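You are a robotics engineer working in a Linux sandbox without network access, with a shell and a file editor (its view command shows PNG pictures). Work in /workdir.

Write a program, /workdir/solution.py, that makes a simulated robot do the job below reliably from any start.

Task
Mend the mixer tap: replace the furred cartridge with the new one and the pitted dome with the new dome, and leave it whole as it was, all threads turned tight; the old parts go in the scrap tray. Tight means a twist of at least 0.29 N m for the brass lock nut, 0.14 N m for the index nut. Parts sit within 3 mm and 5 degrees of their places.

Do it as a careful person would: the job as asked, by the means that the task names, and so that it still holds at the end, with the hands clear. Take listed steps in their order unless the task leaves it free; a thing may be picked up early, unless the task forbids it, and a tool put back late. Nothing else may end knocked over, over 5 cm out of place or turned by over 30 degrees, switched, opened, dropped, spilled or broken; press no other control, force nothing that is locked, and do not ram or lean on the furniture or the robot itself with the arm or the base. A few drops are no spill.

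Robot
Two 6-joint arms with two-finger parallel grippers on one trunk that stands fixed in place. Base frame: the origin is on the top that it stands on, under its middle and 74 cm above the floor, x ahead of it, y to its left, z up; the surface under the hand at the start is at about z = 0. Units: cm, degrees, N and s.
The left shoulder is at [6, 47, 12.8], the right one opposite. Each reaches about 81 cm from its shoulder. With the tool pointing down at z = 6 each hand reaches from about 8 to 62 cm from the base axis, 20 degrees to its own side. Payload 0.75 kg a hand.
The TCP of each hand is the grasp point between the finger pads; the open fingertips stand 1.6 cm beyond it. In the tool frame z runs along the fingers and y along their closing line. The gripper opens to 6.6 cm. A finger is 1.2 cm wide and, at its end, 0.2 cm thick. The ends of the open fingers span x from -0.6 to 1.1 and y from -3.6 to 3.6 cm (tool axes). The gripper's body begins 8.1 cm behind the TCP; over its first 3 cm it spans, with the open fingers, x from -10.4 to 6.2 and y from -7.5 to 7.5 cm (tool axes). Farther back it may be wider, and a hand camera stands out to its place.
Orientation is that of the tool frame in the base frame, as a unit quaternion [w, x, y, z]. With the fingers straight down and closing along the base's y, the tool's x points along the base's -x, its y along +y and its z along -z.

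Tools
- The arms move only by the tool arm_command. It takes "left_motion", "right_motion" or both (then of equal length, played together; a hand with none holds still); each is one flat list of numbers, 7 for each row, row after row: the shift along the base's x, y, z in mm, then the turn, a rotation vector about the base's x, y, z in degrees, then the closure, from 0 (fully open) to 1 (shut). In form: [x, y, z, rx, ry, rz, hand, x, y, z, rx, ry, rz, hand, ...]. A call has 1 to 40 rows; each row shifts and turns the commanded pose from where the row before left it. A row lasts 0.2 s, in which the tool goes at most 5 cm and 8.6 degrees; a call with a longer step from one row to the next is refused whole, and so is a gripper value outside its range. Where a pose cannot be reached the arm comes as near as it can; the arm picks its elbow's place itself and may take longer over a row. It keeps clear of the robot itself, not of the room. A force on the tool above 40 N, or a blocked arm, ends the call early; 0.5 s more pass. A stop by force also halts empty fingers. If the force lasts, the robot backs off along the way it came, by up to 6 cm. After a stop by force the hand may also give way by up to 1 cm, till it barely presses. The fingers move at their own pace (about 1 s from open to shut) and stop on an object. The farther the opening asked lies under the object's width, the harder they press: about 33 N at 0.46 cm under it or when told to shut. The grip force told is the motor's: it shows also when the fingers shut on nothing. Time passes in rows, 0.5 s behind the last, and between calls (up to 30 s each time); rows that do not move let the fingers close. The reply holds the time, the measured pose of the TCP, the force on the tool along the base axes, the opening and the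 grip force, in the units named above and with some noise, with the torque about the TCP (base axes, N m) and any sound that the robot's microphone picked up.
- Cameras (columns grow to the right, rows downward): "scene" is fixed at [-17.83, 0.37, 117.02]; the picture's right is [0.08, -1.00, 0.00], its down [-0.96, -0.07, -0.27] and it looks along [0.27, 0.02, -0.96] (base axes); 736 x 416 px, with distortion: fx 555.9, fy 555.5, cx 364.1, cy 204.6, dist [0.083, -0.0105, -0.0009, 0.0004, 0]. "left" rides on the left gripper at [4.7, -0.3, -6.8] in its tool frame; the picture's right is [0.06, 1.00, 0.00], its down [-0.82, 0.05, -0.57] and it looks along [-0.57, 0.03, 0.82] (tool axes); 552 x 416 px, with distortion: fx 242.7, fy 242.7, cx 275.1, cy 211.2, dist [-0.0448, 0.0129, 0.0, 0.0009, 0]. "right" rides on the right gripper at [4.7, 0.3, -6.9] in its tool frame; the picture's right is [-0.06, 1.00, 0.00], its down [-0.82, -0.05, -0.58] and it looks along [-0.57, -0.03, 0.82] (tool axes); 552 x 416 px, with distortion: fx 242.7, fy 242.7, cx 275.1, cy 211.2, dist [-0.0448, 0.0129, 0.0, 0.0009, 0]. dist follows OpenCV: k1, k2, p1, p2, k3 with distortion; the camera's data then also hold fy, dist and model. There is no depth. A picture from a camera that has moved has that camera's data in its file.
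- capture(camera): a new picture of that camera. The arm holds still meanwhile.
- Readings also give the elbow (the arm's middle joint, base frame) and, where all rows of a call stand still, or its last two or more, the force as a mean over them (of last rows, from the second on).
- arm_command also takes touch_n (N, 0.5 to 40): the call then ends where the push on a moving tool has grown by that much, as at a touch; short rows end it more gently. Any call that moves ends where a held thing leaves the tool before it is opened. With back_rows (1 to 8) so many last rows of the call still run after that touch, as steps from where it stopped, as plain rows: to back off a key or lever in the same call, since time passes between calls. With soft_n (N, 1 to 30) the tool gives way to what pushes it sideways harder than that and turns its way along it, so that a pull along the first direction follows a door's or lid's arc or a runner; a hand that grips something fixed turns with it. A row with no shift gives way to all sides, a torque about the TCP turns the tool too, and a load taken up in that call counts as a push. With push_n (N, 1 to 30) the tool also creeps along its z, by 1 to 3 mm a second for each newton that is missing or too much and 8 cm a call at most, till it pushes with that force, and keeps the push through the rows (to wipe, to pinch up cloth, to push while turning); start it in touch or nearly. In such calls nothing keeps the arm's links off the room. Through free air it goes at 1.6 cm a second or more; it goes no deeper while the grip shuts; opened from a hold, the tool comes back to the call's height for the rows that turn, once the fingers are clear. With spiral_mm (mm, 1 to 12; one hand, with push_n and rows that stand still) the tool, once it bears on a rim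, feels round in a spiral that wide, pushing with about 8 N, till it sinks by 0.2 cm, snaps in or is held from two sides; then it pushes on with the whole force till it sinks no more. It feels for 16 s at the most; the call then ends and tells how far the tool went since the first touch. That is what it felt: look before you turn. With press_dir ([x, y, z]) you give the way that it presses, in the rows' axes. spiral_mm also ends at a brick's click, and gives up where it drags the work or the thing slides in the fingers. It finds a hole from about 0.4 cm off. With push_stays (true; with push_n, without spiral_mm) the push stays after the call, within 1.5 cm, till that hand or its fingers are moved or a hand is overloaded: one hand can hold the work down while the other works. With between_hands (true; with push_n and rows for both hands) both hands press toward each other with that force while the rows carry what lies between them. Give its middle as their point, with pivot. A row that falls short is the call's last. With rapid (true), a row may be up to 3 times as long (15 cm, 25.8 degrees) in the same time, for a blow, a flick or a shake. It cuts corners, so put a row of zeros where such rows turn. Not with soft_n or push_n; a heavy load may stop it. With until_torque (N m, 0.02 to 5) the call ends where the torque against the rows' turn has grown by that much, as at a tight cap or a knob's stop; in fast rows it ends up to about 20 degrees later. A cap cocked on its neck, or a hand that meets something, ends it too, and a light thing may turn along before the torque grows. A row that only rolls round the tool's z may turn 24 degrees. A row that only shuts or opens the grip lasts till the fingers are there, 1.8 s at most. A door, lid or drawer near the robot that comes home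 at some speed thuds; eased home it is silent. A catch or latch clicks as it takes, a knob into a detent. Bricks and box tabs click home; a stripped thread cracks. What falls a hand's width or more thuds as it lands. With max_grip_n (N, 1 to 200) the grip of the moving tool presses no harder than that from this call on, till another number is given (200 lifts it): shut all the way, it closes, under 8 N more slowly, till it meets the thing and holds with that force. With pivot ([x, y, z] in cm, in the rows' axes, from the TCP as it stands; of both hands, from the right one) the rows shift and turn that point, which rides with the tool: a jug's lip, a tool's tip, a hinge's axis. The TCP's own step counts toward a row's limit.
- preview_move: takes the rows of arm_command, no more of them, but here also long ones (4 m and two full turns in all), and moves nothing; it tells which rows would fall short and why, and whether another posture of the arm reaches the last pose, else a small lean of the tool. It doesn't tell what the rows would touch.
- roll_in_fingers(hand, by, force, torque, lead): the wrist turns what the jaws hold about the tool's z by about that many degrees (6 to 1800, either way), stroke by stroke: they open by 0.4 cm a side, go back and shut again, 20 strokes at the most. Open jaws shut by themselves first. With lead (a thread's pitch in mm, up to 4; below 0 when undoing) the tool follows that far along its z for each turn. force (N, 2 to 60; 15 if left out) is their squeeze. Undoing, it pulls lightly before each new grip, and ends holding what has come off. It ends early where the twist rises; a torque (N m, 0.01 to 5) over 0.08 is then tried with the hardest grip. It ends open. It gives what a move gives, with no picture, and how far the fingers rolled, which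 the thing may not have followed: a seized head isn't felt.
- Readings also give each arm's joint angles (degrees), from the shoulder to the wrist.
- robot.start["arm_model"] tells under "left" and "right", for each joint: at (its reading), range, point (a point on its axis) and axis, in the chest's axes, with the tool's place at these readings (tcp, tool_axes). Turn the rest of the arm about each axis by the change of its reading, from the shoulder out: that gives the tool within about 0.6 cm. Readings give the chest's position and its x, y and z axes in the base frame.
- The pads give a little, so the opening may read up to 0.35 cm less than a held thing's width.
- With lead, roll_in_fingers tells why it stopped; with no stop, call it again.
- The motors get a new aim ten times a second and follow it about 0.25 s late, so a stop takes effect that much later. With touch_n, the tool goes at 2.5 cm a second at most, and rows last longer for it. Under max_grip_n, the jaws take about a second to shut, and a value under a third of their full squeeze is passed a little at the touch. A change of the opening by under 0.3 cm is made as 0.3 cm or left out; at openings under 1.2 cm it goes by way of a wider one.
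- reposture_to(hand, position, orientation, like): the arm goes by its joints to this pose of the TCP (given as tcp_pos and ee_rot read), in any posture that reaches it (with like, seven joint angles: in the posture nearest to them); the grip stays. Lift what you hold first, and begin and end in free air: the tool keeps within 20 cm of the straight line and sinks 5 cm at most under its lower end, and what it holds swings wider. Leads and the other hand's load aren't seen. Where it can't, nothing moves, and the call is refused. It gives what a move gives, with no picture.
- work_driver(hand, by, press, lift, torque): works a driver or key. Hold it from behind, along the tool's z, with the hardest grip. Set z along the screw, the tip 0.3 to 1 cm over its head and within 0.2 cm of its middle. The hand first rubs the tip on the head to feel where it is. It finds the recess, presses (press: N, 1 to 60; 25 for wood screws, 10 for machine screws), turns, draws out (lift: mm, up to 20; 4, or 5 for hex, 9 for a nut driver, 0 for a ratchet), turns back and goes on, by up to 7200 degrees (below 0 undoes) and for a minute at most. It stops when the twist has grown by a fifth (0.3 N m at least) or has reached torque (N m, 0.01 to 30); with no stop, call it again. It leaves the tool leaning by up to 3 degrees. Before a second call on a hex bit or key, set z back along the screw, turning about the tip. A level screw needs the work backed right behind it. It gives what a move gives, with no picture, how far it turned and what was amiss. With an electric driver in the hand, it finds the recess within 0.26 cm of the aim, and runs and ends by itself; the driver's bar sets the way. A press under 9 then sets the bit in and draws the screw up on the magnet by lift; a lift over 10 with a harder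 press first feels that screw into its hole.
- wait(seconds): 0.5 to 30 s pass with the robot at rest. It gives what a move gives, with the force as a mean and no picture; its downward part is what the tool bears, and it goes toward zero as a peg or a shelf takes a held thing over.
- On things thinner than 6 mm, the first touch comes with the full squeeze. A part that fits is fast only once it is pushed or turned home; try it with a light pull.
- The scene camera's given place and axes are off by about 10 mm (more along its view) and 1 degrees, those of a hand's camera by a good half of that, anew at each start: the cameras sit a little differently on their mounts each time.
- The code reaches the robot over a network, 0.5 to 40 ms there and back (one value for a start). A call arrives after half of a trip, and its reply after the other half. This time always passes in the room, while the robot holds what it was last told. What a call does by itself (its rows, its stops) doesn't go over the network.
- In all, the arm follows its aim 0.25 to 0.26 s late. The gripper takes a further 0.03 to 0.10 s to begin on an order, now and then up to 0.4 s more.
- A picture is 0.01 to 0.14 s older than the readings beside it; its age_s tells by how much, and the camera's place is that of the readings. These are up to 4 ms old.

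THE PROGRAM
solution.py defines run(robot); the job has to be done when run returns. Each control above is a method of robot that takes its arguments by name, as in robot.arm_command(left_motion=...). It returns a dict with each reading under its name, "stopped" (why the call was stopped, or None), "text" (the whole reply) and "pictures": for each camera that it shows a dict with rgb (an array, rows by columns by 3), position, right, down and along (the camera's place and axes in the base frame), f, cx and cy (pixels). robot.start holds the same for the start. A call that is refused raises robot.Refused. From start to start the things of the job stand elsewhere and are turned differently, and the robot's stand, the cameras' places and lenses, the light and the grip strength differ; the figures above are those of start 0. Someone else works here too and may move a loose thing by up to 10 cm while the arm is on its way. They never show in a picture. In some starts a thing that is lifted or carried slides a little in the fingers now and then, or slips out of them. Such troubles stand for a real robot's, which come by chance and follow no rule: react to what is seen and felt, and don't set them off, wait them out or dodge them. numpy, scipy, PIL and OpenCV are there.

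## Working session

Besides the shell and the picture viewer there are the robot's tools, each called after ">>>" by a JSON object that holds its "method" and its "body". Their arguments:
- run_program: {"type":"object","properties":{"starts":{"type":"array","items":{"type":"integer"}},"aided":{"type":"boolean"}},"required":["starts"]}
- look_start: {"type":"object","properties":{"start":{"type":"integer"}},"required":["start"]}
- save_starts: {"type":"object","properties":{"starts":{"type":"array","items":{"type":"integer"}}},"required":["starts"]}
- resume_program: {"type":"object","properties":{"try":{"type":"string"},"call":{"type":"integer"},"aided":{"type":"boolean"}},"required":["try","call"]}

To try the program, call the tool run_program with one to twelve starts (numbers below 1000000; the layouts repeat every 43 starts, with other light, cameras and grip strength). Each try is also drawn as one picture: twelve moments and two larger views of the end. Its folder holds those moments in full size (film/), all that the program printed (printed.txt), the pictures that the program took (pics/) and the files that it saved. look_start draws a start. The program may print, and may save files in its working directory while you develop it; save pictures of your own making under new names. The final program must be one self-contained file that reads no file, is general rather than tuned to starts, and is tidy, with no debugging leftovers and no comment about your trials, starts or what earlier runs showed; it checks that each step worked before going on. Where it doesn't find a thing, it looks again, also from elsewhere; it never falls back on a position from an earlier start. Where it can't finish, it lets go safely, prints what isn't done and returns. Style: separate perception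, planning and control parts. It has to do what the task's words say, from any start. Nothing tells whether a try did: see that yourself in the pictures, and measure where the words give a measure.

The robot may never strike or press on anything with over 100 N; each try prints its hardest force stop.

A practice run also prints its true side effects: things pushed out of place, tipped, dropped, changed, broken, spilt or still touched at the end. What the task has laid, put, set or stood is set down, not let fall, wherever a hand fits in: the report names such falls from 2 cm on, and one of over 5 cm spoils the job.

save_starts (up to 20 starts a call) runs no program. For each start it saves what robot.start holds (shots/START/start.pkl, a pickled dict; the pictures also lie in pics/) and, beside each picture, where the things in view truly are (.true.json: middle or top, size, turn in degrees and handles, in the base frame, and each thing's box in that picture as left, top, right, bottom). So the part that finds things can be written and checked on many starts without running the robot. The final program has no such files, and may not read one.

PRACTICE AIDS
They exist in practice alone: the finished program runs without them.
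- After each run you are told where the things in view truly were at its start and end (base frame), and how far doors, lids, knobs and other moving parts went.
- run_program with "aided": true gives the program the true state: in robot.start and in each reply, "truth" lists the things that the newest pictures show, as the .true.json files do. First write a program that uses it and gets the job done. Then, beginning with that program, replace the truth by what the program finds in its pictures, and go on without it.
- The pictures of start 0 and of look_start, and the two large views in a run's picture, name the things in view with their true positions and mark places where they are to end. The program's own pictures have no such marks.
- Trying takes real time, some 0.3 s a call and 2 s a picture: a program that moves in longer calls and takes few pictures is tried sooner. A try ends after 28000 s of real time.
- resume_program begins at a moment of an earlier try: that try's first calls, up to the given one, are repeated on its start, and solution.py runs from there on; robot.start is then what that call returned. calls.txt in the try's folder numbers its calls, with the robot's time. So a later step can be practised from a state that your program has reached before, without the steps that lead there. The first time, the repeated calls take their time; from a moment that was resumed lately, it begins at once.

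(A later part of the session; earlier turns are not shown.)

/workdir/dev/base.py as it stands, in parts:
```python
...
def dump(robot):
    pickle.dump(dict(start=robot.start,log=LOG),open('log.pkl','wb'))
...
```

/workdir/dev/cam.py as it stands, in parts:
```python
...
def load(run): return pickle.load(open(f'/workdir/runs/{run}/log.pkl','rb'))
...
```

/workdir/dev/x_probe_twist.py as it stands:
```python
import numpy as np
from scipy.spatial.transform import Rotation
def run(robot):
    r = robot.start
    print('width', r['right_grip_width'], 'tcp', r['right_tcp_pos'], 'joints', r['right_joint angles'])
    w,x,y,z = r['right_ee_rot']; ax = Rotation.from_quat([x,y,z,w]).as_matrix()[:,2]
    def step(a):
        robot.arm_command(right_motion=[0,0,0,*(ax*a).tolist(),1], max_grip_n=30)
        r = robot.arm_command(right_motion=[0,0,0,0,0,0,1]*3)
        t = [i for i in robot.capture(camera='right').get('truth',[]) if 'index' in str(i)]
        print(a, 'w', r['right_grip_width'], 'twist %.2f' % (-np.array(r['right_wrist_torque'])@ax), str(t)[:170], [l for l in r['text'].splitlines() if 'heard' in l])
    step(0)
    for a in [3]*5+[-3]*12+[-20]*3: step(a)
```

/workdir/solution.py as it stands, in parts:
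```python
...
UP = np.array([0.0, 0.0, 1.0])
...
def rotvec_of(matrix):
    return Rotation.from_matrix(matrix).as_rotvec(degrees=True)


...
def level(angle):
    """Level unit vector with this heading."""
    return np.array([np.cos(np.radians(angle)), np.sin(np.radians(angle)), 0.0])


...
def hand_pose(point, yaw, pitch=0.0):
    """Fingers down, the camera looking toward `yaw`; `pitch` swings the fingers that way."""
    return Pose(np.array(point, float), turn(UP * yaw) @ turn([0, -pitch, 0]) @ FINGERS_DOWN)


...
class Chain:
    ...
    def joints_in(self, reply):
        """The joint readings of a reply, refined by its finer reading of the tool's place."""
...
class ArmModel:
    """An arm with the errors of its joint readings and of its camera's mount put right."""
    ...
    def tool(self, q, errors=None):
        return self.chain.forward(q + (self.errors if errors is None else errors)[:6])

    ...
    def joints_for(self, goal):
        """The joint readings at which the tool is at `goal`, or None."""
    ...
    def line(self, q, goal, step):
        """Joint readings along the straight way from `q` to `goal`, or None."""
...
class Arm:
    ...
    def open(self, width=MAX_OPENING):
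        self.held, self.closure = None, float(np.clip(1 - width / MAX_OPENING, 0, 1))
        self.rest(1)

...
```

>>> {"method": "resume_program", "body": {"try": "066_start418", "call": 1119, "aided": true}}

```text
start 418: the program ran to its end; ended at 1259 s after 63 calls; force stops 0; side effects: mixer top is still touched; picture: runs/068_start418/film.png
truly, at the start (base frame, cm): new cartridge middle [9.6, -2.8, 5.0], turned -43.0 degrees; new dome middle [19.6, -4.3, 2.2], turned 163.0 degrees; tap lever middle [27.3, -2.0, 19.0], turned -150.0 degrees; index nut middle [29.0, -5.0, 20.5], turned -150.0 degrees; pitted dome middle [29.0, -5.0, 15.1], turned -150.0 degrees; mixer scrap top [38.2, -35.4, 0.4], turned -96.0 degrees; scrap tray middle [38.2, -35.4, 1.3], turned -96.0 degrees; large float middle [10.0, -29.0, 1.3], turned -79.0 degrees; tap leaflet middle [55.2, 26.4, 13.3], turned -77.0 degrees
truly, at the end (base frame, cm): new dome middle [28.9, -5.0, 15.1], turned -153.0 degrees; tap lever middle [27.3, -2.0, 19.0], turned -151.0 degrees; index nut middle [29.0, -5.0, 20.5], turned 164.0 degrees; furred cartridge middle [35.4, -31.8, 5.4], turned 149.0 degrees; pitted dome middle [40.1, -37.7, 2.6], turned 179.0 degrees; large float middle [10.0, -29.0, 1.3], turned -79.0 degrees; scrap tray middle [38.2, -35.4, 1.3], turned -96.0 degrees; tap leaflet middle [55.2, 26.4, 13.3], turned -77.0 degrees
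wist 0.25 [{'name': 'index nut', 'centre': [29.0, -5.0, 20.5], 'size': [2.4, 2.4, 1.6], 'yaw': 162.0, 'tilt': 0, 'foot_top_z': [19.7, 21.3]}] []
-3 w 2.24 twist -0.09 [{'name': 'index nut', 'centre': [29.0, -5.0, 20.5], 'size': [2.4, 2.4, 1.6], 'yaw': 162.0, 'tilt': 0, 'foot_top_z': [19.7, 21.3]}] []
-3 w 2.21 twist -0.20 [{'name': 'index nut', 'centre': [29.0, -5.0, 20.5], 'size': [2.4, 2.4, 1.6], 'yaw': 162.0, 'tilt': 0, 'foot_top_z': [19.7, 21.3]}] []
-3 w 2.18 twist -0.23 [{'name': 'index nut', 'centre': [29.0, -5.0, 20.5], 'size': [2.4, 2.4, 1.6], 'yaw': 162.0, 'tilt': 0, 'foot_top_z': [19.7, 21.3]}] []
-3 w 2.18 twist -0.28 [{'name': 'index nut', 'centre': [29.0, -5.0, 20.5], 'size': [2.4, 2.4, 1.6], 'yaw': 162.0, 'tilt': 0, 'foot_top_z': [19.7, 21.3]}] []
-3 w 2.14 twist -0.26 [{'name': 'index nut', 'centre': [29.0, -5.0, 20.5], 'size': [2.4, 2.4, 1.6], 'yaw': 162.0, 'tilt': 0, 'foot_top_z': [19.7, 21.3]}] []
-3 w 2.11 twist -0.13 [{'name': 'index nut', 'centre': [29.0, -5.0, 20.5], 'size': [2.4, 2.4, 1.6], 'yaw': 162.0, 'tilt': 0, 'foot_top_z': [19.7, 21.3]}] []
-3 w 2.08 twist -0.24 [{'name': 'index nut', 'centre': [29.0, -5.0, 20.5], 'size': [2.4, 2.4, 1.6], 'yaw': 162.0, 'tilt': 0, 'foot_top_z': [19.7, 21.3]}] []
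-3 w 2.02 twist -0.25 [{'name': 'index nut', 'centre': [29.0, -5.0, 20.5], 'size': [2.4, 2.4, 1.6], 'yaw': 162.0, 'tilt': 0, 'foot_top_z': [19.7, 21.3]}] []
-3 w 1.98 twist -0.23 [{'name': 'index nut', 'centre': [29.0, -5.0, 20.5], 'size': [2.4, 2.4, 1.6], 'yaw': 163.0, 'tilt': 0, 'foot_top_z': [19.7, 21.3]}] []
-3 w 1.95 twist -0.19 [{'name': 'index nut', 'centre': [29.0, -5.0, 20.5], 'size': [2.4, 2.4, 1.6], 'yaw': 163.0, 'tilt': 0, 'foot_top_z': [19.7, 21.3]}] []
-3 w 1.89 twist -0.30 [{'name': 'index nut', 'centre': [29.0, -5.0, 20.5], 'size': [2.4, 2.4, 1.6], 'yaw': 163.0, 'tilt': 0, 'foot_top_z': [19.7, 21.3]}] []
-3 w 1.82 twist -0.40 [{'name': 'index nut', 'centre': [29.0, -5.0, 20.5], 'size': [2.4, 2.4, 1.6], 'yaw': 163.0, 'tilt': 0, 'foot_top_z': [19.7, 21.3]}] []
-20 w 1.02 twist -0.21 [{'name': 'index nut', 'centre': [29.0, -5.0, 20.5], 'size': [2.4, 2.4, 1.6], 'yaw': 164.0, 'tilt': 0, 'foot_top_z': [19.7, 21.3]}] []
-20 w 0.0 twist 0.03 [{'name': 'index nut', 'centre': [29.0, -5.0, 20.5], 'size': [2.4, 2.4, 1.6], 'yaw': 164.0, 'tilt': 0, 'foot_top_z': [19.7, 21.3]}] []
-20 w 0.0 twist -0.26 [{'name': 'index nut', 'centre': [29.0, -5.0, 20.5], 'size': [2.4, 2.4, 1.6], 'yaw': 164.0, 'tilt': 0, 'foot_top_z': [19.7, 21.3]}] []
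```

>>> {"method": "resume_program", "body": {"try": "067_start426", "call": 1060, "aided": true}}

```text
start 426: the program ran to its end; ended at 1202 s after 63 calls; force stops 0; side effects: mixer top is still touched; picture: runs/069_start426/film.png
truly, at the start (base frame, cm): new cartridge middle [39.3, -4.2, 5.0], turned -111.0 degrees; new dome middle [19.3, -14.5, 2.2], turned -105.0 degrees; tap lever middle [12.3, 3.0, 19.0], turned -150.0 degrees; index nut middle [14.0, 0.0, 20.5], turned -150.0 degrees; pitted dome middle [14.0, 0.0, 15.1], turned -150.0 degrees; mixer scrap top [17.3, -27.2, 0.4], turned 95.0 degrees; tap leaflet middle [37.4, 37.1, 13.3], turned -83.0 degrees; scrap tray middle [17.3, -27.2, 1.3], turned 95.0 degrees; tap grease lid middle [54.0, -45.0, 4.2], turned -86.0 degrees
truly, at the end (base frame, cm): new dome middle [14.0, 0.1, 15.1], turned -113.0 degrees; tap lever middle [12.3, 3.0, 19.0], turned -150.0 degrees; index nut middle [14.0, 0.0, 20.6], turned -76.0 degrees; furred cartridge middle [13.7, -24.2, 5.4], turned -136.0 degrees; pitted dome middle [19.7, -28.9, 2.6], turned 180.0 degrees; mixer scrap top [17.3, -27.2, 0.4], turned 95.0 degrees; tap leaflet middle [37.4, 37.1, 13.3], turned -83.0 degrees; scrap tray middle [17.3, -27.2, 1.3], turned 95.0 degrees; large float middle [-5.0, -24.0, 1.3], turned -79.0 degrees
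wist 0.30 [{'name': 'index nut', 'centre': [14.0, 0.0, 20.5], 'size': [2.4, 2.4, 1.6], 'yaw': -149.0, 'tilt': 0, 'foot_top_z': [19.7, 21.3]}] []
-3 w 2.32 twist -0.33 [{'name': 'index nut', 'centre': [14.0, 0.0, 20.5], 'size': [2.4, 2.4, 1.6], 'yaw': -147.0, 'tilt': 0, 'foot_top_z': [19.7, 21.3]}] []
-3 w 2.32 twist -0.32 [{'name': 'index nut', 'centre': [14.0, 0.0, 20.5], 'size': [2.4, 2.4, 1.6], 'yaw': -145.0, 'tilt': 0, 'foot_top_z': [19.7, 21.3]}] []
-3 w 2.32 twist -0.29 [{'name': 'index nut', 'centre': [14.0, 0.0, 20.5], 'size': [2.4, 2.4, 1.6], 'yaw': -142.0, 'tilt': 0, 'foot_top_z': [19.7, 21.3]}] []
-3 w 2.32 twist -0.33 [{'name': 'index nut', 'centre': [14.0, 0.0, 20.5], 'size': [2.4, 2.4, 1.6], 'yaw': -139.0, 'tilt': 0, 'foot_top_z': [19.7, 21.3]}] []
-3 w 2.32 twist -0.24 [{'name': 'index nut', 'centre': [14.0, 0.0, 20.5], 'size': [2.4, 2.4, 1.6], 'yaw': -136.0, 'tilt': 0, 'foot_top_z': [19.7, 21.3]}] []
-3 w 2.32 twist -0.24 [{'name': 'index nut', 'centre': [14.0, 0.0, 20.5], 'size': [2.4, 2.4, 1.6], 'yaw': -133.0, 'tilt': 0, 'foot_top_z': [19.7, 21.3]}] []
-3 w 2.32 twist -0.23 [{'name': 'index nut', 'centre': [14.0, 0.0, 20.5], 'size': [2.4, 2.4, 1.6], 'yaw': -130.0, 'tilt': 0, 'foot_top_z': [19.7, 21.3]}] []
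-3 w 2.32 twist -0.20 [{'name': 'index nut', 'centre': [14.0, 0.0, 20.5], 'size': [2.4, 2.4, 1.6], 'yaw': -127.0, 'tilt': 0, 'foot_top_z': [19.7, 21.3]}] []
-3 w 2.32 twist -0.19 [{'name': 'index nut', 'centre': [14.0, 0.0, 20.5], 'size': [2.4, 2.4, 1.6], 'yaw': -124.0, 'tilt': 0, 'foot_top_z': [19.7, 21.3]}] []
-3 w 2.32 twist -0.11 [{'name': 'index nut', 'centre': [14.0, 0.0, 20.5], 'size': [2.4, 2.4, 1.6], 'yaw': -121.0, 'tilt': 0, 'foot_top_z': [19.7, 21.4]}] []
-3 w 2.32 twist -0.08 [{'name': 'index nut', 'centre': [14.0, 0.0, 20.5], 'size': [2.4, 2.4, 1.6], 'yaw': -118.0, 'tilt': 0, 'foot_top_z': [19.7, 21.4]}] []
-3 w 2.32 twist -0.16 [{'name': 'index nut', 'centre': [14.0, 0.0, 20.6], 'size': [2.4, 2.4, 1.6], 'yaw': -115.0, 'tilt': 0, 'foot_top_z': [19.7, 21.4]}] []
-20 w 2.32 twist -0.11 [{'name': 'index nut', 'centre': [14.0, 0.0, 20.6], 'size': [2.4, 2.4, 1.6], 'yaw': -95.0, 'tilt': 0, 'foot_top_z': [19.8, 21.4]}] []
-20 w 2.32 twist -0.15 [{'name': 'index nut', 'centre': [14.0, 0.0, 20.6], 'size': [2.4, 2.4, 1.6], 'yaw': -76.0, 'tilt': 0, 'foot_top_z': [19.8, 21.4]}] []
-20 w 2.32 twist -0.11 [{'name': 'index nut', 'centre': [14.0, 0.0, 20.6], 'size': [2.4, 2.4, 1.6], 'yaw': -76.0, 'tilt': 0, 'foot_top_z': [19.8, 21.4]}] []
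```

```bash
cd /workdir; cp solution.py dev/x_probe_twist.py; cp solution_v3.py solution.py; cmp solution.py runs/067_start432/solution.py && echo restored
```

```text
restored
```

```bash
cd /workdir; cmp solution.py solution_v3.py && cmp solution.py runs/067_start432/solution.py && echo "final build in place"; cut -c1-32,105-122 runs/068_start418/printed.txt | head -9; echo; cut -c1-32,105-122 runs/069_start426/printed.txt | head -9
```

```text
final build in place
width 3.97 tcp [29.41, -4.71, 21
0 w 2.27 twist 0.04 [{'name': 'i 162.0, 'tilt': 0,
3 w 2.27 twist 0.37 [{'name': 'i 162.0, 'tilt': 0,
3 w 2.3 twist 0.45 [{'name': 'in162.0, 'tilt': 0, 
3 w 2.27 twist 0.22 [{'name': 'i 162.0, 'tilt': 0,
3 w 2.27 twist 0.14 [{'name': 'i 162.0, 'tilt': 0,
3 w 2.24 twist 0.25 [{'name': 'i 162.0, 'tilt': 0,
-3 w 2.24 twist -0.09 [{'name': ': 162.0, 'tilt': 
-3 w 2.21 twist -0.20 [{'name': ': 162.0, 'tilt': 

width 3.95 tcp [13.05, 0.69, 22.
0 w 2.28 twist -0.06 [{'name': ' -149.0, 'tilt': 0
3 w 2.28 twist 0.43 [{'name': 'i-149.0, 'tilt': 0,
3 w 2.28 twist 0.42 [{'name': 'i-149.0, 'tilt': 0,
3 w 2.28 twist 0.42 [{'name': 'i-149.0, 'tilt': 0,
3 w 2.32 twist 0.36 [{'name': 'i-149.0, 'tilt': 0,
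3 w 2.32 twist 0.30 [{'name': 'i-149.0, 'tilt': 0,
-3 w 2.32 twist -0.33 [{'name': : -147.0, 'tilt': 
-3 w 2.32 twist -0.32 [{'name': : -145.0, 'tilt': 
```

>>> {"method": "run_program", "body": {"starts": [433,434,435,436,437,438,440,441,442,444,445,446]}}

```text
start 433: the program ran to its end; ended at 1179 s after 1108 calls; force stops 0; side effects: none; picture: runs/070_start433/film.png
truly, at the start (base frame, cm): new cartridge middle [9.5, -6.8, 5.0], turned 159.0 degrees; new dome middle [29.1, -22.3, 2.2], turned -59.0 degrees; tap lever middle [17.3, -2.0, 19.0], turned -150.0 degrees; index nut middle [19.0, -5.0, 20.5], turned -150.0 degrees; pitted dome middle [19.0, -5.0, 15.1], turned -150.0 degrees; mixer scrap top [26.9, -38.0, 0.4], turned -81.0 degrees; scrap tray middle [26.9, -38.0, 1.3], turned -81.0 degrees; tap leaflet middle [45.7, 16.8, 13.3], turned -91.0 degrees; easing oil cap middle [61.0, -63.0, 15.2], turned -103.0 degrees; tap grease lid middle [59.0, -50.0, 4.2], turned -86.0 degrees
truly, at the end (base frame, cm): new dome middle [19.0, -4.9, 15.1], turned -44.0 degrees; tap lever middle [17.4, -2.0, 19.0], turned -152.0 degrees; index nut middle [19.0, -5.0, 20.5], turned -78.0 degrees; furred cartridge middle [23.3, -35.2, 5.4], turned -165.0 degrees; pitted dome middle [29.3, -39.7, 2.6], turned 106.0 degrees; mixer scrap top [26.9, -38.0, 0.4], turned -81.0 degrees; scrap tray middle [26.9, -38.0, 1.3], turned -81.0 degrees; easing oil cap middle [61.0, -63.0, 15.2], turned -103.0 degrees; tap leaflet middle [45.7, 16.8, 13.3], turned -91.0 degrees; tap grease lid middle [59.0, -50.0, 4.2], turned -86.0 degrees; tap grease tub middle [59.0, -50.0, 2.4], turned -86.0 degrees
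The lock nut is tightened to about 0.46 N m.
The lever is not where it was; trying again.
The index nut is tightened to about 0.23 N m.
The tap is mended.

start 434: the program ran to its end; ended at 1220 s after 1144 calls; force stops 0; side effects: none; picture: runs/070_start434/film.png
truly, at the start (base frame, cm): new cartridge middle [51.4, -23.1, 5.0], turned -119.0 degrees; new dome middle [10.9, -18.7, 2.2], turned -50.0 degrees; tap lever middle [27.3, -2.0, 19.0], turned -150.0 degrees; index nut middle [29.0, -5.0, 20.5], turned -150.0 degrees; pitted dome middle [29.0, -5.0, 15.1], turned -150.0 degrees; mixer scrap top [24.8, -37.7, 0.4], turned -87.0 degrees; tap leaflet middle [41.5, 27.5, 13.3], turned -83.0 degrees; scrap tray middle [24.8, -37.7, 1.3], turned -87.0 degrees; large float middle [10.0, -29.0, 1.3], turned -79.0 degrees
truly, at the end (base frame, cm): new dome middle [29.1, -5.1, 15.1], turned -64.0 degrees; tap lever middle [27.3, -2.0, 19.0], turned -151.0 degrees; index nut middle [29.0, -5.0, 20.5], turned -88.0 degrees; furred cartridge middle [27.5, -34.4, 5.4], turned -166.0 degrees; pitted dome middle [22.8, -40.1, 2.6], turned 103.0 degrees; mixer scrap top [24.8, -37.7, 0.4], turned -87.0 degrees; tap leaflet middle [41.5, 27.5, 13.3], turned -83.0 degrees; scrap tray middle [24.8, -37.7, 1.3], turned -87.0 degrees; large float middle [10.0, -29.0, 1.3], turned -79.0 degrees
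The lock nut is tightened to about 0.48 N m.
The index nut is tightened to about 0.26 N m.
The tap is mended.

start 435: the program ran to its end; ended at 1855 s after 1490 calls; force stops 0; side effects: none; picture: runs/070_start435/film.png
truly, at the start (base frame, cm): new cartridge middle [14.2, -2.5, 5.0], turned -118.0 degrees; new dome middle [39.3, -8.5, 2.2], turned -95.0 degrees; tap lever middle [22.3, 3.0, 19.0], turned -150.0 degrees; index nut middle [24.0, 0.0, 20.5], turned -150.0 degrees; pitted dome middle [24.0, 0.0, 15.1], turned -150.0 degrees; mixer scrap top [20.2, -24.7, 0.4], turned -51.0 degrees; scrap tray middle [20.2, -24.7, 1.3], turned -51.0 degrees; tap leaflet middle [53.5, 33.7, 13.3], turned -99.0 degrees; large float middle [5.0, -24.0, 1.3], turned -79.0 degrees
truly, at the end (base frame, cm): new dome middle [23.9, 0.0, 15.1], turned -110.0 degrees; tap lever middle [22.3, 3.0, 19.0], turned -150.0 degrees; index nut middle [24.0, 0.0, 20.5], turned -64.0 degrees; furred cartridge middle [20.7, -20.1, 5.4], turned -149.0 degrees; pitted dome middle [19.9, -27.6, 2.6], turned 136.0 degrees; mixer scrap top [20.2, -24.7, 0.4], turned -51.0 degrees; tap leaflet middle [53.5, 33.7, 13.3], turned -99.0 degrees; easing oil cap middle [66.0, -58.0, 15.2], turned -103.0 degrees; scrap tray middle [20.2, -24.7, 1.3], turned -51.0 degrees
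The part left the fingers; trying again.
The part left the fingers; trying again.
The lock nut is tightened to about 0.61 N m.
The lever doesn't point the way it did; trying again.
The index nut is tightened to about 0.31 N m.
The tap is mended.

start 436: the program ran to its end; ended at 1295 s after 1160 calls; force stops 0; side effects: none; picture: runs/070_start436/film.png
truly, at the start (base frame, cm): new cartridge middle [29.4, -24.8, 5.0], turned 125.0 degrees; new dome middle [6.8, -9.8, 2.2], turned -20.0 degrees; tap lever middle [17.3, -2.0, 19.0], turned -150.0 degrees; index nut middle [19.0, -5.0, 20.5], turned -150.0 degrees; pitted dome middle [19.0, -5.0, 15.1], turned -150.0 degrees; mixer scrap top [16.5, -29.1, 0.4], turned -95.0 degrees; tap leaflet middle [46.8, 30.6, 13.3], turned -78.0 degrees; scrap tray middle [16.5, -29.1, 1.3], turned -95.0 degrees; large float middle [0.0, -29.0, 1.3], turned -79.0 degrees
truly, at the end (base frame, cm): new dome middle [19.0, -5.1, 15.1], turned 86.0 degrees; tap lever middle [17.3, -2.0, 19.0], turned -150.0 degrees; index nut middle [19.0, -5.0, 20.5], turned -64.0 degrees; furred cartridge middle [13.7, -25.7, 5.4], turned -135.0 degrees; pitted dome middle [18.5, -31.4, 2.6], turned -180.0 degrees; mixer scrap top [16.6, -29.1, 0.4], turned -95.0 degrees; tap leaflet middle [46.8, 30.6, 13.3], turned -78.0 degrees; easing oil cap middle [61.0, -63.0, 15.2], turned -103.0 degrees; scrap tray middle [16.6, -29.1, 1.3], turned -95.0 degrees; tap grease lid middle [59.0, -50.0, 4.2], turned -86.0 degrees; tap grease tub middle [59.0, -50.0, 2.4], turned -86.0 degrees
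The part left the fingers; trying again.
The lock nut is tightened to about 0.50 N m.
The index nut is tightened to about 0.30 N m.
The tap is mended.

start 437: the program ran to its end; ended at 1419 s after 1209 calls; force stops 0; side effects: none; picture: runs/070_start437/film.png
truly, at the start (base frame, cm): new cartridge middle [36.4, -11.4, 5.0], turned -41.0 degrees; new dome middle [15.1, -7.0, 2.2], turned 72.0 degrees; tap lever middle [22.3, 3.0, 19.0], turned -150.0 degrees; index nut middle [24.0, 0.0, 20.5], turned -150.0 degrees; pitted dome middle [24.0, 0.0, 15.1], turned -150.0 degrees; mixer scrap top [22.5, -31.9, 0.4], turned -125.0 degrees; scrap tray middle [22.5, -31.9, 1.3], turned -125.0 degrees; large float middle [5.0, -24.0, 1.3], turned -79.0 degrees
truly, at the end (base frame, cm): new dome middle [23.9, 0.0, 15.1], turned -63.0 degrees; tap lever middle [22.2, 2.9, 19.0], turned -149.0 degrees; index nut middle [24.0, 0.0, 20.5], turned -68.0 degrees; furred cartridge middle [21.8, -27.6, 5.4], turned -164.0 degrees; pitted dome middle [22.9, -35.0, 2.6], turned 150.0 degrees; mixer scrap top [22.5, -31.9, 0.4], turned -125.0 degrees; scrap tray middle [22.5, -31.9, 1.3], turned -125.0 degrees; easing oil cap middle [66.0, -58.0, 15.2], turned -103.0 degrees
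The lock nut is not where it was; trying again.
The lock nut is tightened to about 0.53 N m.
The index nut is tightened to about 0.23 N m.
The tap is mended.

start 438: the program ran to its end; ended at 1216 s after 1114 calls; force stops 0; side effects: none; picture: runs/070_start438/film.png
truly, at the start (base frame, cm): new cartridge middle [27.8, -16.5, 5.0], turned 59.0 degrees; new dome middle [16.4, -16.8, 2.2], turned -107.0 degrees; tap lever middle [22.3, -2.0, 19.0], turned -150.0 degrees; index nut middle [24.0, -5.0, 20.5], turned -150.0 degrees; pitted dome middle [24.0, -5.0, 15.1], turned -150.0 degrees; mixer scrap top [32.2, -35.4, 0.4], turned -73.0 degrees; tap leaflet middle [48.2, 34.5, 13.3], turned -86.0 degrees; scrap tray middle [32.2, -35.4, 1.3], turned -73.0 degrees; large float middle [5.0, -29.0, 1.3], turned -79.0 degrees
truly, at the end (base frame, cm): new dome middle [23.9, -5.0, 15.1], turned 117.0 degrees; tap lever middle [22.2, -2.1, 19.0], turned -149.0 degrees; index nut middle [24.0, -5.0, 20.5], turned -81.0 degrees; furred cartridge middle [28.5, -32.9, 5.4], turned 169.0 degrees; pitted dome middle [35.2, -36.4, 2.6], turned 121.0 degrees; mixer scrap top [32.2, -35.4, 0.4], turned -73.0 degrees; tap leaflet middle [48.2, 34.5, 13.3], turned -86.0 degrees; scrap tray middle [32.2, -35.4, 1.3], turned -73.0 degrees; easing oil cap middle [66.0, -63.0, 15.2], turned -103.0 degrees
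The lock nut is tightened to about 0.57 N m.
The index nut is tightened to about 0.27 N m.
The tap is mended.

start 440: the program ran to its end; ended at 1360 s after 1168 calls; force stops 0; side effects: none; picture: runs/070_start440/film.png
truly, at the start (base frame, cm): new cartridge middle [8.9, 1.1, 5.0], turned -3.0 degrees; new dome middle [41.7, 0.2, 2.2], turned -53.0 degrees; tap lever middle [22.3, 3.0, 19.0], turned -150.0 degrees; index nut middle [24.0, 0.0, 20.5], turned -150.0 degrees; pitted dome middle [24.0, 0.0, 15.1], turned -150.0 degrees; mixer scrap top [32.0, -29.2, 0.4], turned -96.0 degrees; tap leaflet middle [51.2, 36.6, 13.3], turned -93.0 degrees; scrap tray middle [32.0, -29.2, 1.3], turned -96.0 degrees; large float middle [5.0, -24.0, 1.3], turned -79.0 degrees
truly, at the end (base frame, cm): new dome middle [24.0, 0.1, 15.1], turned 7.0 degrees; tap lever middle [22.3, 3.0, 19.0], turned -150.0 degrees; index nut middle [24.0, 0.0, 20.5], turned -99.0 degrees; furred cartridge middle [29.3, -25.5, 5.4], turned -134.0 degrees; pitted dome middle [33.9, -31.4, 2.6], turned -179.0 degrees; mixer scrap top [32.0, -29.2, 0.4], turned -96.0 degrees; tap leaflet middle [51.2, 36.6, 13.3], turned -93.0 degrees; scrap tray middle [32.0, -29.2, 1.3], turned -96.0 degrees; easing oil cap middle [66.0, -58.0, 15.2], turned -103.0 degrees
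The lock nut is not where it was; trying again.
The lock nut is tightened to about 0.47 N m.
The index nut is tightened to about 0.28 N m.
The tap is mended.

start 441: the program ran to its end; ended at 1349 s after 1162 calls; force stops 0; side effects: none; picture: runs/070_start441/film.png
truly, at the start (base frame, cm): new cartridge middle [24.5, -13.9, 5.0], turned -88.0 degrees; new dome middle [48.4, -16.6, 2.2], turned 46.0 degrees; tap lever middle [22.3, 3.0, 19.0], turned -150.0 degrees; index nut middle [24.0, 0.0, 20.5], turned -150.0 degrees; pitted dome middle [24.0, 0.0, 15.1], turned -150.0 degrees; mixer scrap top [20.8, -31.0, 0.4], turned -119.0 degrees; scrap tray middle [20.8, -31.0, 1.3], turned -119.0 degrees; tap leaflet middle [54.7, 30.1, 13.3], turned -71.0 degrees; large float middle [5.0, -24.0, 1.3], turned -79.0 degrees
truly, at the end (base frame, cm): new dome middle [24.0, -0.1, 15.1], turned 91.0 degrees; tap lever middle [22.3, 2.9, 19.0], turned -149.0 degrees; index nut middle [24.0, 0.0, 20.5], turned -65.0 degrees; furred cartridge middle [19.6, -26.8, 5.4], turned -150.0 degrees; pitted dome middle [21.6, -33.8, 2.6], turned 152.0 degrees; mixer scrap top [20.9, -31.0, 0.4], turned -119.0 degrees; tap leaflet middle [54.7, 30.1, 13.3], turned -71.0 degrees; scrap tray middle [20.9, -31.0, 1.3], turned -119.0 degrees; easing oil cap middle [66.0, -58.0, 15.2], turned -103.0 degrees
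The lock nut is tightened to about 0.51 N m.
The index nut is tightened to about 0.35 N m.
The tap is mended.

start 442: the program ran to its end; ended at 529 s after 397 calls; force stops 0; side effects: none; picture: runs/070_start442/film.png
truly, at the start (base frame, cm): new cartridge middle [19.9, -21.7, 5.0], turned -28.0 degrees; new dome middle [41.1, -22.1, 2.2], turned 114.0 degrees; tap lever middle [27.3, -2.0, 19.0], turned -150.0 degrees; index nut middle [29.0, -5.0, 20.5], turned -150.0 degrees; pitted dome middle [29.0, -5.0, 15.1], turned -150.0 degrees; mixer scrap top [24.1, -38.1, 0.4], turned -68.0 degrees; scrap tray middle [24.1, -38.1, 1.3], turned -68.0 degrees; large float middle [10.0, -29.0, 1.3], turned -79.0 degrees
truly, at the end (base frame, cm): new cartridge middle [19.9, -21.7, 5.0], turned -28.0 degrees; new dome middle [41.1, -22.1, 2.2], turned 114.0 degrees; tap lever middle [2.1, -10.9, 1.2], turned -178.0 degrees; index nut middle [14.1, -7.0, 0.8], turned -96.0 degrees; furred cartridge middle [29.0, -5.0, 15.6], turned -150.0 degrees; pitted dome middle [29.0, -5.0, 15.1], turned -150.0 degrees; mixer scrap top [24.1, -38.1, 0.4], turned -68.0 degrees; scrap tray middle [24.1, -38.1, 1.3], turned -68.0 degrees
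The part left the fingers; trying again.
The part left the fingers; trying again.
The arm was stopped on its way; trying again.
The arm was stopped on its way; trying again.
The arm was stopped on its way; trying again.
Stopped: the arm was stopped on its way. Not done: taking off the lever, scrapping the pitted dome, taking off the lock nut, scrapping the furred cartridge, fitting the new cartridge, tightening the lock nut, fitting the new dome, fitting the lever, tightening the index nut, checking the scrap tray.
In bringing the hand clear: the arm was stopped on its way.
In bringing the hand clear: the arm was stopped on its way.

start 444: the program ran to its end; ended at 1327 s after 1159 calls; force stops 0; side effects: none; picture: runs/070_start444/film.png
truly, at the start (base frame, cm): new cartridge middle [14.6, -12.4, 5.0], turned -102.0 degrees; new dome middle [12.6, 8.3, 2.2], turned -101.0 degrees; tap lever middle [22.3, 3.0, 19.0], turned -150.0 degrees; index nut middle [24.0, 0.0, 20.5], turned -150.0 degrees; pitted dome middle [24.0, 0.0, 15.1], turned -150.0 degrees; mixer scrap top [30.5, -32.7, 0.4], turned -111.0 degrees; scrap tray middle [30.5, -32.7, 1.3], turned -111.0 degrees; tap leaflet middle [48.5, 27.0, 13.3], turned -89.0 degrees; large float middle [5.0, -24.0, 1.3], turned -79.0 degrees
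truly, at the end (base frame, cm): new dome middle [24.0, 0.0, 15.1], turned -55.0 degrees; tap lever middle [22.3, 3.0, 19.0], turned -150.0 degrees; index nut middle [24.0, 0.0, 20.5], turned -64.0 degrees; furred cartridge middle [28.5, -28.8, 5.4], turned 164.0 degrees; pitted dome middle [31.7, -35.6, 2.6], turned 165.0 degrees; mixer scrap top [30.5, -32.7, 0.4], turned -111.0 degrees; tap leaflet middle [48.5, 27.0, 13.3], turned -89.0 degrees; scrap tray middle [30.5, -32.7, 1.3], turned -111.0 degrees; easing oil cap middle [66.0, -58.0, 15.2], turned -103.0 degrees
The lock nut is tightened to about 0.64 N m.
The index nut is tightened to about 0.29 N m.
The tap is mended.

start 445: the program ran to its end; ended at 1251 s after 1139 calls; force stops 0; side effects: none; picture: runs/070_start445/film.png
truly, at the start (base frame, cm): new cartridge middle [45.6, -14.6, 5.0], turned 138.0 degrees; new dome middle [54.7, -16.0, 2.2], turned -122.0 degrees; tap lever middle [27.3, -2.0, 19.0], turned -150.0 degrees; index nut middle [29.0, -5.0, 20.5], turned -150.0 degrees; pitted dome middle [29.0, -5.0, 15.1], turned -150.0 degrees; mixer scrap top [27.2, -37.7, 0.4], turned -83.0 degrees; scrap tray middle [27.2, -37.7, 1.3], turned -83.0 degrees; large float middle [10.0, -29.0, 1.3], turned -79.0 degrees
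truly, at the end (base frame, cm): new dome middle [29.0, -5.0, 15.1], turned -92.0 degrees; tap lever middle [27.3, -2.0, 19.0], turned -151.0 degrees; index nut middle [29.0, -5.0, 20.5], turned 143.0 degrees; furred cartridge middle [29.8, -34.3, 5.4], turned 176.0 degrees; pitted dome middle [25.4, -40.0, 2.6], turned -166.0 degrees; mixer scrap top [27.2, -37.7, 0.4], turned -83.0 degrees; scrap tray middle [27.2, -37.7, 1.3], turned -83.0 degrees; large float middle [10.0, -29.0, 1.3], turned -79.0 degrees
The lock nut is tightened to about 0.55 N m.
The index nut is tightened to about 0.25 N m.
The tap is mended.

start 446: the program ran to its end; ended at 1218 s after 1136 calls; force stops 0; side effects: none; picture: runs/070_start446/film.png
truly, at the start (base frame, cm): new cartridge middle [27.7, -23.3, 5.0], turned -171.0 degrees; new dome middle [28.1, -14.5, 2.2], turned 27.0 degrees; tap lever middle [17.3, -2.0, 19.0], turned -150.0 degrees; index nut middle [19.0, -5.0, 20.5], turned -150.0 degrees; pitted dome middle [19.0, -5.0, 15.1], turned -150.0 degrees; mixer scrap top [23.7, -36.3, 0.4], turned -78.0 degrees; scrap tray middle [23.7, -36.3, 1.3], turned -78.0 degrees; tap leaflet middle [39.9, 13.6, 13.3], turned -76.0 degrees; large float middle [0.0, -29.0, 1.3], turned -79.0 degrees
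truly, at the end (base frame, cm): new dome middle [19.0, -4.9, 15.1], turned -178.0 degrees; tap lever middle [17.3, -2.0, 19.0], turned -150.0 degrees; index nut middle [19.0, -5.0, 20.5], turned -49.0 degrees; furred cartridge middle [26.1, -32.6, 5.4], turned -180.0 degrees; pitted dome middle [22.2, -38.8, 2.6], turned 105.0 degrees; mixer scrap top [23.7, -36.3, 0.4], turned -78.0 degrees; scrap tray middle [23.7, -36.3, 1.3], turned -78.0 degrees; easing oil cap middle [61.0, -63.0, 15.2], turned -103.0 degrees; tap leaflet middle [39.9, 13.6, 13.3], turned -76.0 degrees; tap grease lid middle [59.0, -50.0, 4.2], turned -86.0 degrees; tap grease tub middle [59.0, -50.0, 2.4], turned -86.0 degrees
The lock nut is tightened to about 0.56 N m.
The index nut is not where it was; trying again.
The index nut is tightened to about 0.24 N m.
The tap is mended.
```

View /workdir/runs/070_start442/film.png

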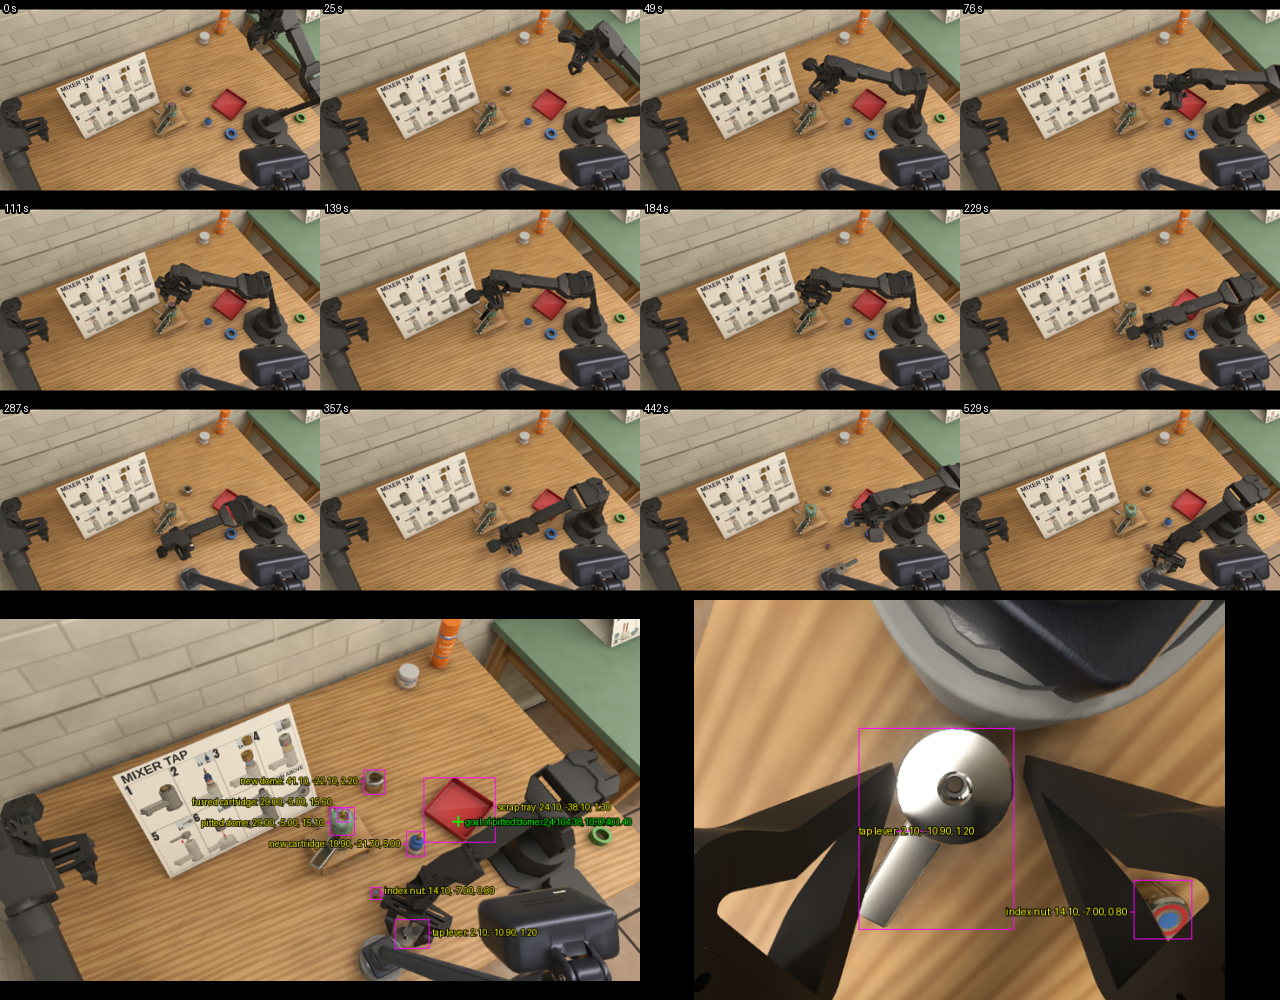

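```bash
cd /workdir; cmp solution.py solution_v3.py && echo same; tail -110 runs/070_start442/calls.txt | tr '\n' ';'; ls runs/070_start442/pics | tail -30
```

```text
same
288 374.1 s arm_command;289 375.1 s arm_command;290 375.1 s capture;291 376.7 s arm_command;292 377.7 s arm_command;293 378.6 s arm_command;294 379.5 s arm_command;295 380.4 s arm_command;296 381.4 s arm_command;297 382.3 s arm_command;298 383.2 s arm_command;299 384.1 s arm_command;300 385.1 s arm_command;301 386.0 s arm_command;302 387.3 s arm_command;303 389.1 s arm_command;304 390.0 s arm_command;305 390.0 s capture;306 391.2 s arm_command;307 394.0 s arm_command;308 394.8 s reposture_to;309 397.7 s arm_command;310 398.6 s arm_command;311 399.6 s arm_command;312 399.6 s capture;313 400.8 s arm_command;314 401.8 s arm_command;315 402.7 s arm_command;316 403.7 s arm_command;317 404.6 s arm_command;318 405.6 s arm_command;319 406.5 s arm_command;320 407.4 s arm_command;321 409.1 s arm_command;322 410.0 s arm_command;323 410.9 s arm_command;324 411.9 s arm_command;325 412.8 s arm_command;326 413.7 s arm_command;327 414.6 s arm_command;328 416.2 s arm_command;329 417.1 s arm_command;330 417.1 s capture;331 419.4 s arm_command;332 420.1 s reposture_to;333 422.1 s arm_command;334 423.0 s arm_command;335 423.0 s capture;336 426.1 s arm_command;337 428.4 s arm_command;338 429.3 s arm_command;339 430.6 s arm_command;340 432.4 s arm_command;341 433.1 s reposture_to;342 434.0 s arm_command;343 437.1 s arm_command;344 438.0 s arm_command;345 438.1 s capture;346 441.2 s arm_command;347 442.1 s arm_command;348 442.1 s capture;349 447.4 s arm_command;350 448.4 s arm_command;351 448.4 s capture;352 450.4 s arm_command;353 452.8 s arm_command;354 453.7 s arm_command;355 453.7 s capture;356 455.9 s arm_command;357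 459.8 s arm_command;358 462.8 s arm_command;359 463.7 s arm_command;360 463.7 s capture;361 466.4 s arm_command;362 467.3 s arm_command;363 472.5 s arm_command;364 475.4 s arm_command;365 476.3 s arm_command;366 476.3 s capture;367 487.6 s arm_command;368 490.0 s arm_command;369 490.9 s arm_command;370 499.5 s arm_command;371 502.8 s arm_command;372 503.8 s arm_command;373 504.7 s arm_command;374 505.6 s arm_command;375 506.5 s arm_command;376 507.5 s arm_command;377 508.4 s arm_command;378 509.3 s arm_command;379 510.3 s arm_command;380 511.2 s arm_command;381 512.1 s arm_command;382 513.0 s arm_command;383 514.0 s arm_command;384 515.4 s arm_command;385 516.3 s arm_command;386 517.7 s arm_command;387 519.0 s arm_command;388 520.4 s arm_command;389 521.7 s arm_command;390 522.6 s arm_command;391 523.6 s arm_command;392 524.5 s arm_command;393 525.4 s arm_command;394 526.4 s arm_command;395 527.3 s arm_command;396 528.6 s arm_command;397 529.5 s arm_command;299_right.json
299_right.png
304_right.json
304_right.png
318_right.json
318_right.png
323_right.json
323_right.png
327_right.json
327_right.png
343_right.json
343_right.png
351_right.json
351_right.png
369_right.json
369_right.png
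375_right.json
375_right.png
385_right.json
385_right.png
389_right.json
389_right.png
392_right.json
392_right.png
396_right.json
396_right.png
401_right.json
401_right.png
408_right.json
408_right.png
```

```bash
cd /workdir; cat solution_v3.py > solution.py; cat >> solution.py <<'E'


def run(robot):
    import pickle
    print(robot.start["text"]); print("stopped:", robot.start["stopped"])
    pickle.dump({k: v for k, v in robot.start.items()}, open("state.pkl", "wb"))
    for name, row in dict(up=[0,0,20,0,0,0], back=[0,-20,0,0,0,0], ahead=[20,0,0,0,0,0], down=[0,0,-10,0,0,0], still=[0]*6).items():
        print(name, robot.preview_move(right_motion=row + [0.1])["text"])
E
```

```text
(no output)
```

>>> {"method": "resume_program", "body": {"try": "070_start442", "call": 384}}

```text
start 442: the program ran to its end; ended at 515 s after 5 calls; force stops 0; side effects: mixer lever is still touched; picture: runs/071_start442/film.png
truly, at the start (base frame, cm): new cartridge middle [19.9, -21.7, 5.0], turned -28.0 degrees; new dome middle [41.1, -22.1, 2.2], turned 114.0 degrees; tap lever middle [27.3, -2.0, 19.0], turned -150.0 degrees; index nut middle [29.0, -5.0, 20.5], turned -150.0 degrees; pitted dome middle [29.0, -5.0, 15.1], turned -150.0 degrees; mixer scrap top [24.1, -38.1, 0.4], turned -68.0 degrees; scrap tray middle [24.1, -38.1, 1.3], turned -68.0 degrees; large float middle [10.0, -29.0, 1.3], turned -79.0 degrees
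truly, at the end (base frame, cm): new cartridge middle [19.9, -21.7, 5.0], turned -28.0 degrees; new dome middle [41.1, -22.1, 2.2], turned 114.0 degrees; tap lever middle [2.1, -10.7, 1.2], turned -178.0 degrees; index nut middle [14.1, -7.0, 0.8], turned -96.0 degrees; furred cartridge middle [29.0, -5.0, 15.6], turned -150.0 degrees; pitted dome middle [29.0, -5.0, 15.1], turned -150.0 degrees; mixer scrap top [24.1, -38.1, 0.4], turned -68.0 degrees; scrap tray middle [24.1, -38.1, 1.3], turned -68.0 degrees
t: 515.4
left_tcp_pos: [30.11, 47.15, 35.65]
left_ee_rot: [-0.008, 0.0, 1.0, 0.0]
left_wrist_force: [-0.5, 1.3, -0.3]
left_mean force: [-0.47, -0.08, -0.17]
left_wrist_torque: [0.01, 0.08, 0.02]
left_grip_width: 6.6
left_gripper_force: 0.1
left_joint angles: [-0.4, -16.7, 0.0, 82.4, 0.0, 115.2, -0.4]
left_elbow: [3.1, 47.0, 43.3]
right_tcp_pos: [2.02, -7.39, 2.19]
right_ee_rot: [-0.155, 0.44, 0.881, 0.079]
right_wrist_force: [-0.6, 2.3, 1.1]
right_mean force: [-0.41, 1.39, 0.78]
right_wrist_torque: [0.04, -0.02, -0.03]
right_grip_width: 4.33
right_gripper_force: 32.6
right_joint angles: [89.9, 11.5, 0.0, 120.5, 21.6, 33.6, 126.3]
right_elbow: [6.0, -35.18, 40.99]
right joints allow a turn about the tool's z of: [50.0, -10.0]
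chest position: [-0.0, -0.0, 12.8]
chest axes: [[1.0, 0.0, 0.0], [0.0, 1.0, 0.0], [0.0, 0.0, 1.0]]
stopped: None
up every row is in reach
back every row is in reach
ahead every row is in reach
down every row is in reach
still every row is in reach
```

>>> {"method": "resume_program", "body": {"try": "070_start442", "call": 397}}

```text
start 442: the program ran to its end; ended at 530 s after 5 calls; force stops 0; side effects: none; picture: runs/072_start442/film.png
truly, at the start (base frame, cm): new cartridge middle [19.9, -21.7, 5.0], turned -28.0 degrees; new dome middle [41.1, -22.1, 2.2], turned 114.0 degrees; tap lever middle [27.3, -2.0, 19.0], turned -150.0 degrees; index nut middle [29.0, -5.0, 20.5], turned -150.0 degrees; pitted dome middle [29.0, -5.0, 15.1], turned -150.0 degrees; mixer scrap top [24.1, -38.1, 0.4], turned -68.0 degrees; scrap tray middle [24.1, -38.1, 1.3], turned -68.0 degrees; large float middle [10.0, -29.0, 1.3], turned -79.0 degrees
truly, at the end (base frame, cm): new cartridge middle [19.9, -21.7, 5.0], turned -28.0 degrees; new dome middle [41.1, -22.1, 2.2], turned 114.0 degrees; tap lever middle [2.1, -10.9, 1.2], turned -178.0 degrees; index nut middle [14.1, -7.0, 0.8], turned -96.0 degrees; furred cartridge middle [29.0, -5.0, 15.6], turned -150.0 degrees; pitted dome middle [29.0, -5.0, 15.1], turned -150.0 degrees; mixer scrap top [24.1, -38.1, 0.4], turned -68.0 degrees; scrap tray middle [24.1, -38.1, 1.3], turned -68.0 degrees
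t: 529.5
left_tcp_pos: [30.11, 47.15, 35.65]
left_ee_rot: [-0.008, 0.0, 1.0, 0.0]
left_wrist_force: [-0.5, 1.3, -0.3]
left_wrist_torque: [-0.03, 0.08, 0.01]
left_grip_width: 6.6
left_gripper_force: 0.1
left_joint angles: [-0.4, -16.7, 0.0, 82.4, 0.0, 115.2, -0.4]
left_elbow: [3.1, 47.0, 43.3]
right_tcp_pos: [1.93, -7.21, 2.45]
right_ee_rot: [-0.159, 0.439, 0.881, 0.082]
right_wrist_force: [-0.2, 5.8, -1.5]
right_wrist_torque: [-0.1, 0.04, 0.0]
right_grip_width: 5.54
right_gripper_force: 0.1
right_joint angles: [89.8, 11.2, 0.0, 120.4, 22.3, 33.6, 125.7]
right_elbow: [5.99, -35.31, 41.11]
right hand out of reach, approached as far as the arm can: row 1 (row 1: the arm would meet the robot's body; short by 1.5 cm and 1.0 degrees)
right joints allow a turn about the tool's z of: [40.0, 0.0]
chest position: [-0.0, -0.0, 12.8]
chest axes: [[1.0, 0.0, 0.0], [0.0, 1.0, 0.0], [0.0, 0.0, 1.0]]
stopped: None
up right hand would fall short: row 1 (row 1: the arm would meet the robot's body; short by 1.9 cm and 0.0 degrees; no clear posture reaches the last pose from here; it does with the tool turned by [14.0, -1.0, -4.0] degrees about the base axes)
back every row is in reach
ahead every row is in reach
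down every row is in reach
still every row is in reach
```

```bash
cd /workdir; cp solution_v3.py solution.py; for d in runs/071_start442 runs/072_start442; do echo == $d; cat $d/printed.txt; done
```

```text
== runs/071_start442
t: 515.4
left_tcp_pos: [30.11, 47.15, 35.65]
left_ee_rot: [-0.008, 0.0, 1.0, 0.0]
left_wrist_force: [-0.5, 1.3, -0.3]
left_mean force: [-0.47, -0.08, -0.17]
left_wrist_torque: [0.01, 0.08, 0.02]
left_grip_width: 6.6
left_gripper_force: 0.1
left_joint angles: [-0.4, -16.7, 0.0, 82.4, 0.0, 115.2, -0.4]
left_elbow: [3.1, 47.0, 43.3]
right_tcp_pos: [2.02, -7.39, 2.19]
right_ee_rot: [-0.155, 0.44, 0.881, 0.079]
right_wrist_force: [-0.6, 2.3, 1.1]
right_mean force: [-0.41, 1.39, 0.78]
right_wrist_torque: [0.04, -0.02, -0.03]
right_grip_width: 4.33
right_gripper_force: 32.6
right_joint angles: [89.9, 11.5, 0.0, 120.5, 21.6, 33.6, 126.3]
right_elbow: [6.0, -35.18, 40.99]
right joints allow a turn about the tool's z of: [50.0, -10.0]
chest position: [-0.0, -0.0, 12.8]
chest axes: [[1.0, 0.0, 0.0], [0.0, 1.0, 0.0], [0.0, 0.0, 1.0]]
stopped: None
up every row is in reach
back every row is in reach
ahead every row is in reach
down every row is in reach
still every row is in reach
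== runs/072_start442
t: 529.5
left_tcp_pos: [30.11, 47.15, 35.65]
left_ee_rot: [-0.008, 0.0, 1.0, 0.0]
left_wrist_force: [-0.5, 1.3, -0.3]
left_wrist_torque: [-0.03, 0.08, 0.01]
left_grip_width: 6.6
left_gripper_force: 0.1
left_joint angles: [-0.4, -16.7, 0.0, 82.4, 0.0, 115.2, -0.4]
left_elbow: [3.1, 47.0, 43.3]
right_tcp_pos: [1.93, -7.21, 2.45]
right_ee_rot: [-0.159, 0.439, 0.881, 0.082]
right_wrist_force: [-0.2, 5.8, -1.5]
right_wrist_torque: [-0.1, 0.04, 0.0]
right_grip_width: 5.54
right_gripper_force: 0.1
right_joint angles: [89.8, 11.2, 0.0, 120.4, 22.3, 33.6, 125.7]
right_elbow: [5.99, -35.31, 41.11]
right hand out of reach, approached as far as the arm can: row 1 (row 1: the arm would meet the robot's body; short by 1.5 cm and 1.0 degrees)
right joints allow a turn about the tool's z of: [40.0, 0.0]
chest position: [-0.0, -0.0, 12.8]
chest axes: [[1.0, 0.0, 0.0], [0.0, 1.0, 0.0], [0.0, 0.0, 1.0]]
stopped: None
up right hand would fall short: row 1 (row 1: the arm would meet the robot's body; short by 1.9 cm and 0.0 degrees; no clear posture reaches the last pose from here; it does with the tool turned by [14.0, -1.0, -4.0] degrees about the base axes)
back every row is in reach
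ahead every row is in reach
down every row is in reach
still every row is in reach
```

```bash
cd /workdir; cat > dev/x_guard.py <<'E'


def run(robot):
    import pickle, re
    model = ArmModel(pickle.load(open("/workdir/shots/0/start.pkl", "rb")), "right") if "arm_model" not in robot.start else None
    start = dict(robot.start)
    if "right" not in start.get("pictures", {}):
        start["pictures"] = robot.capture(camera="right")["pictures"]
    model = model or ArmModel(start, "right")
    q0 = model.chain.joints_in(start)
    p0 = model.tool(q0)
    rng = np.random.default_rng(1)
    out = []
    while len(out) < 900:
        z = rng.choice([2.0, 4.0, 6.0, 10.0, 15.0, 22.0, 30.0])
        yaw, pitch = rng.uniform(0, 360), rng.choice([0, 0, 10, -10, 20, -20, 30, -30, 40])
        way = level(rng.uniform(-110, 10))
        opening = rng.choice([2.3, 4.4, 6.6])
        far = hand_pose(way * 24 + UP * z, yaw, pitch)
        near = hand_pose(way * 2 + UP * z, yaw, pitch)
        qf, qn = model.joints_for(far), model.joints_for(near)
        if qf is None or qn is None or abs(qf[5]) > 150 or abs(qn[5] - qf[5]) > 90:
            continue
        path = model.line(q0, far, 6.0)
        if not path or len(path) > 36:
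            continue
        rows, pose = [], p0
        for step in [model.tool(q) for q in path] + [near]:
            rows += [*((step.p - pose.p) * 10), *rotvec_of(step.R @ pose.R.T), 1 - opening / 6.6]
            pose = step
        text = robot.preview_move(right_motion=[float(v) for v in rows])["text"]
        out.append((z, yaw, pitch, way, opening, len(rows) // 7, text))
    pickle.dump((out, model), open("guard.pkl", "wb")) if False else pickle.dump((out, {k: v for k, v in start.items()}), open("guard.pkl", "wb"))
    for o in out[:12]:
        print(o)
E
cat solution_v3.py dev/x_guard.py > solution.py; ls shots | head -3
```

```text
0
1
10
```

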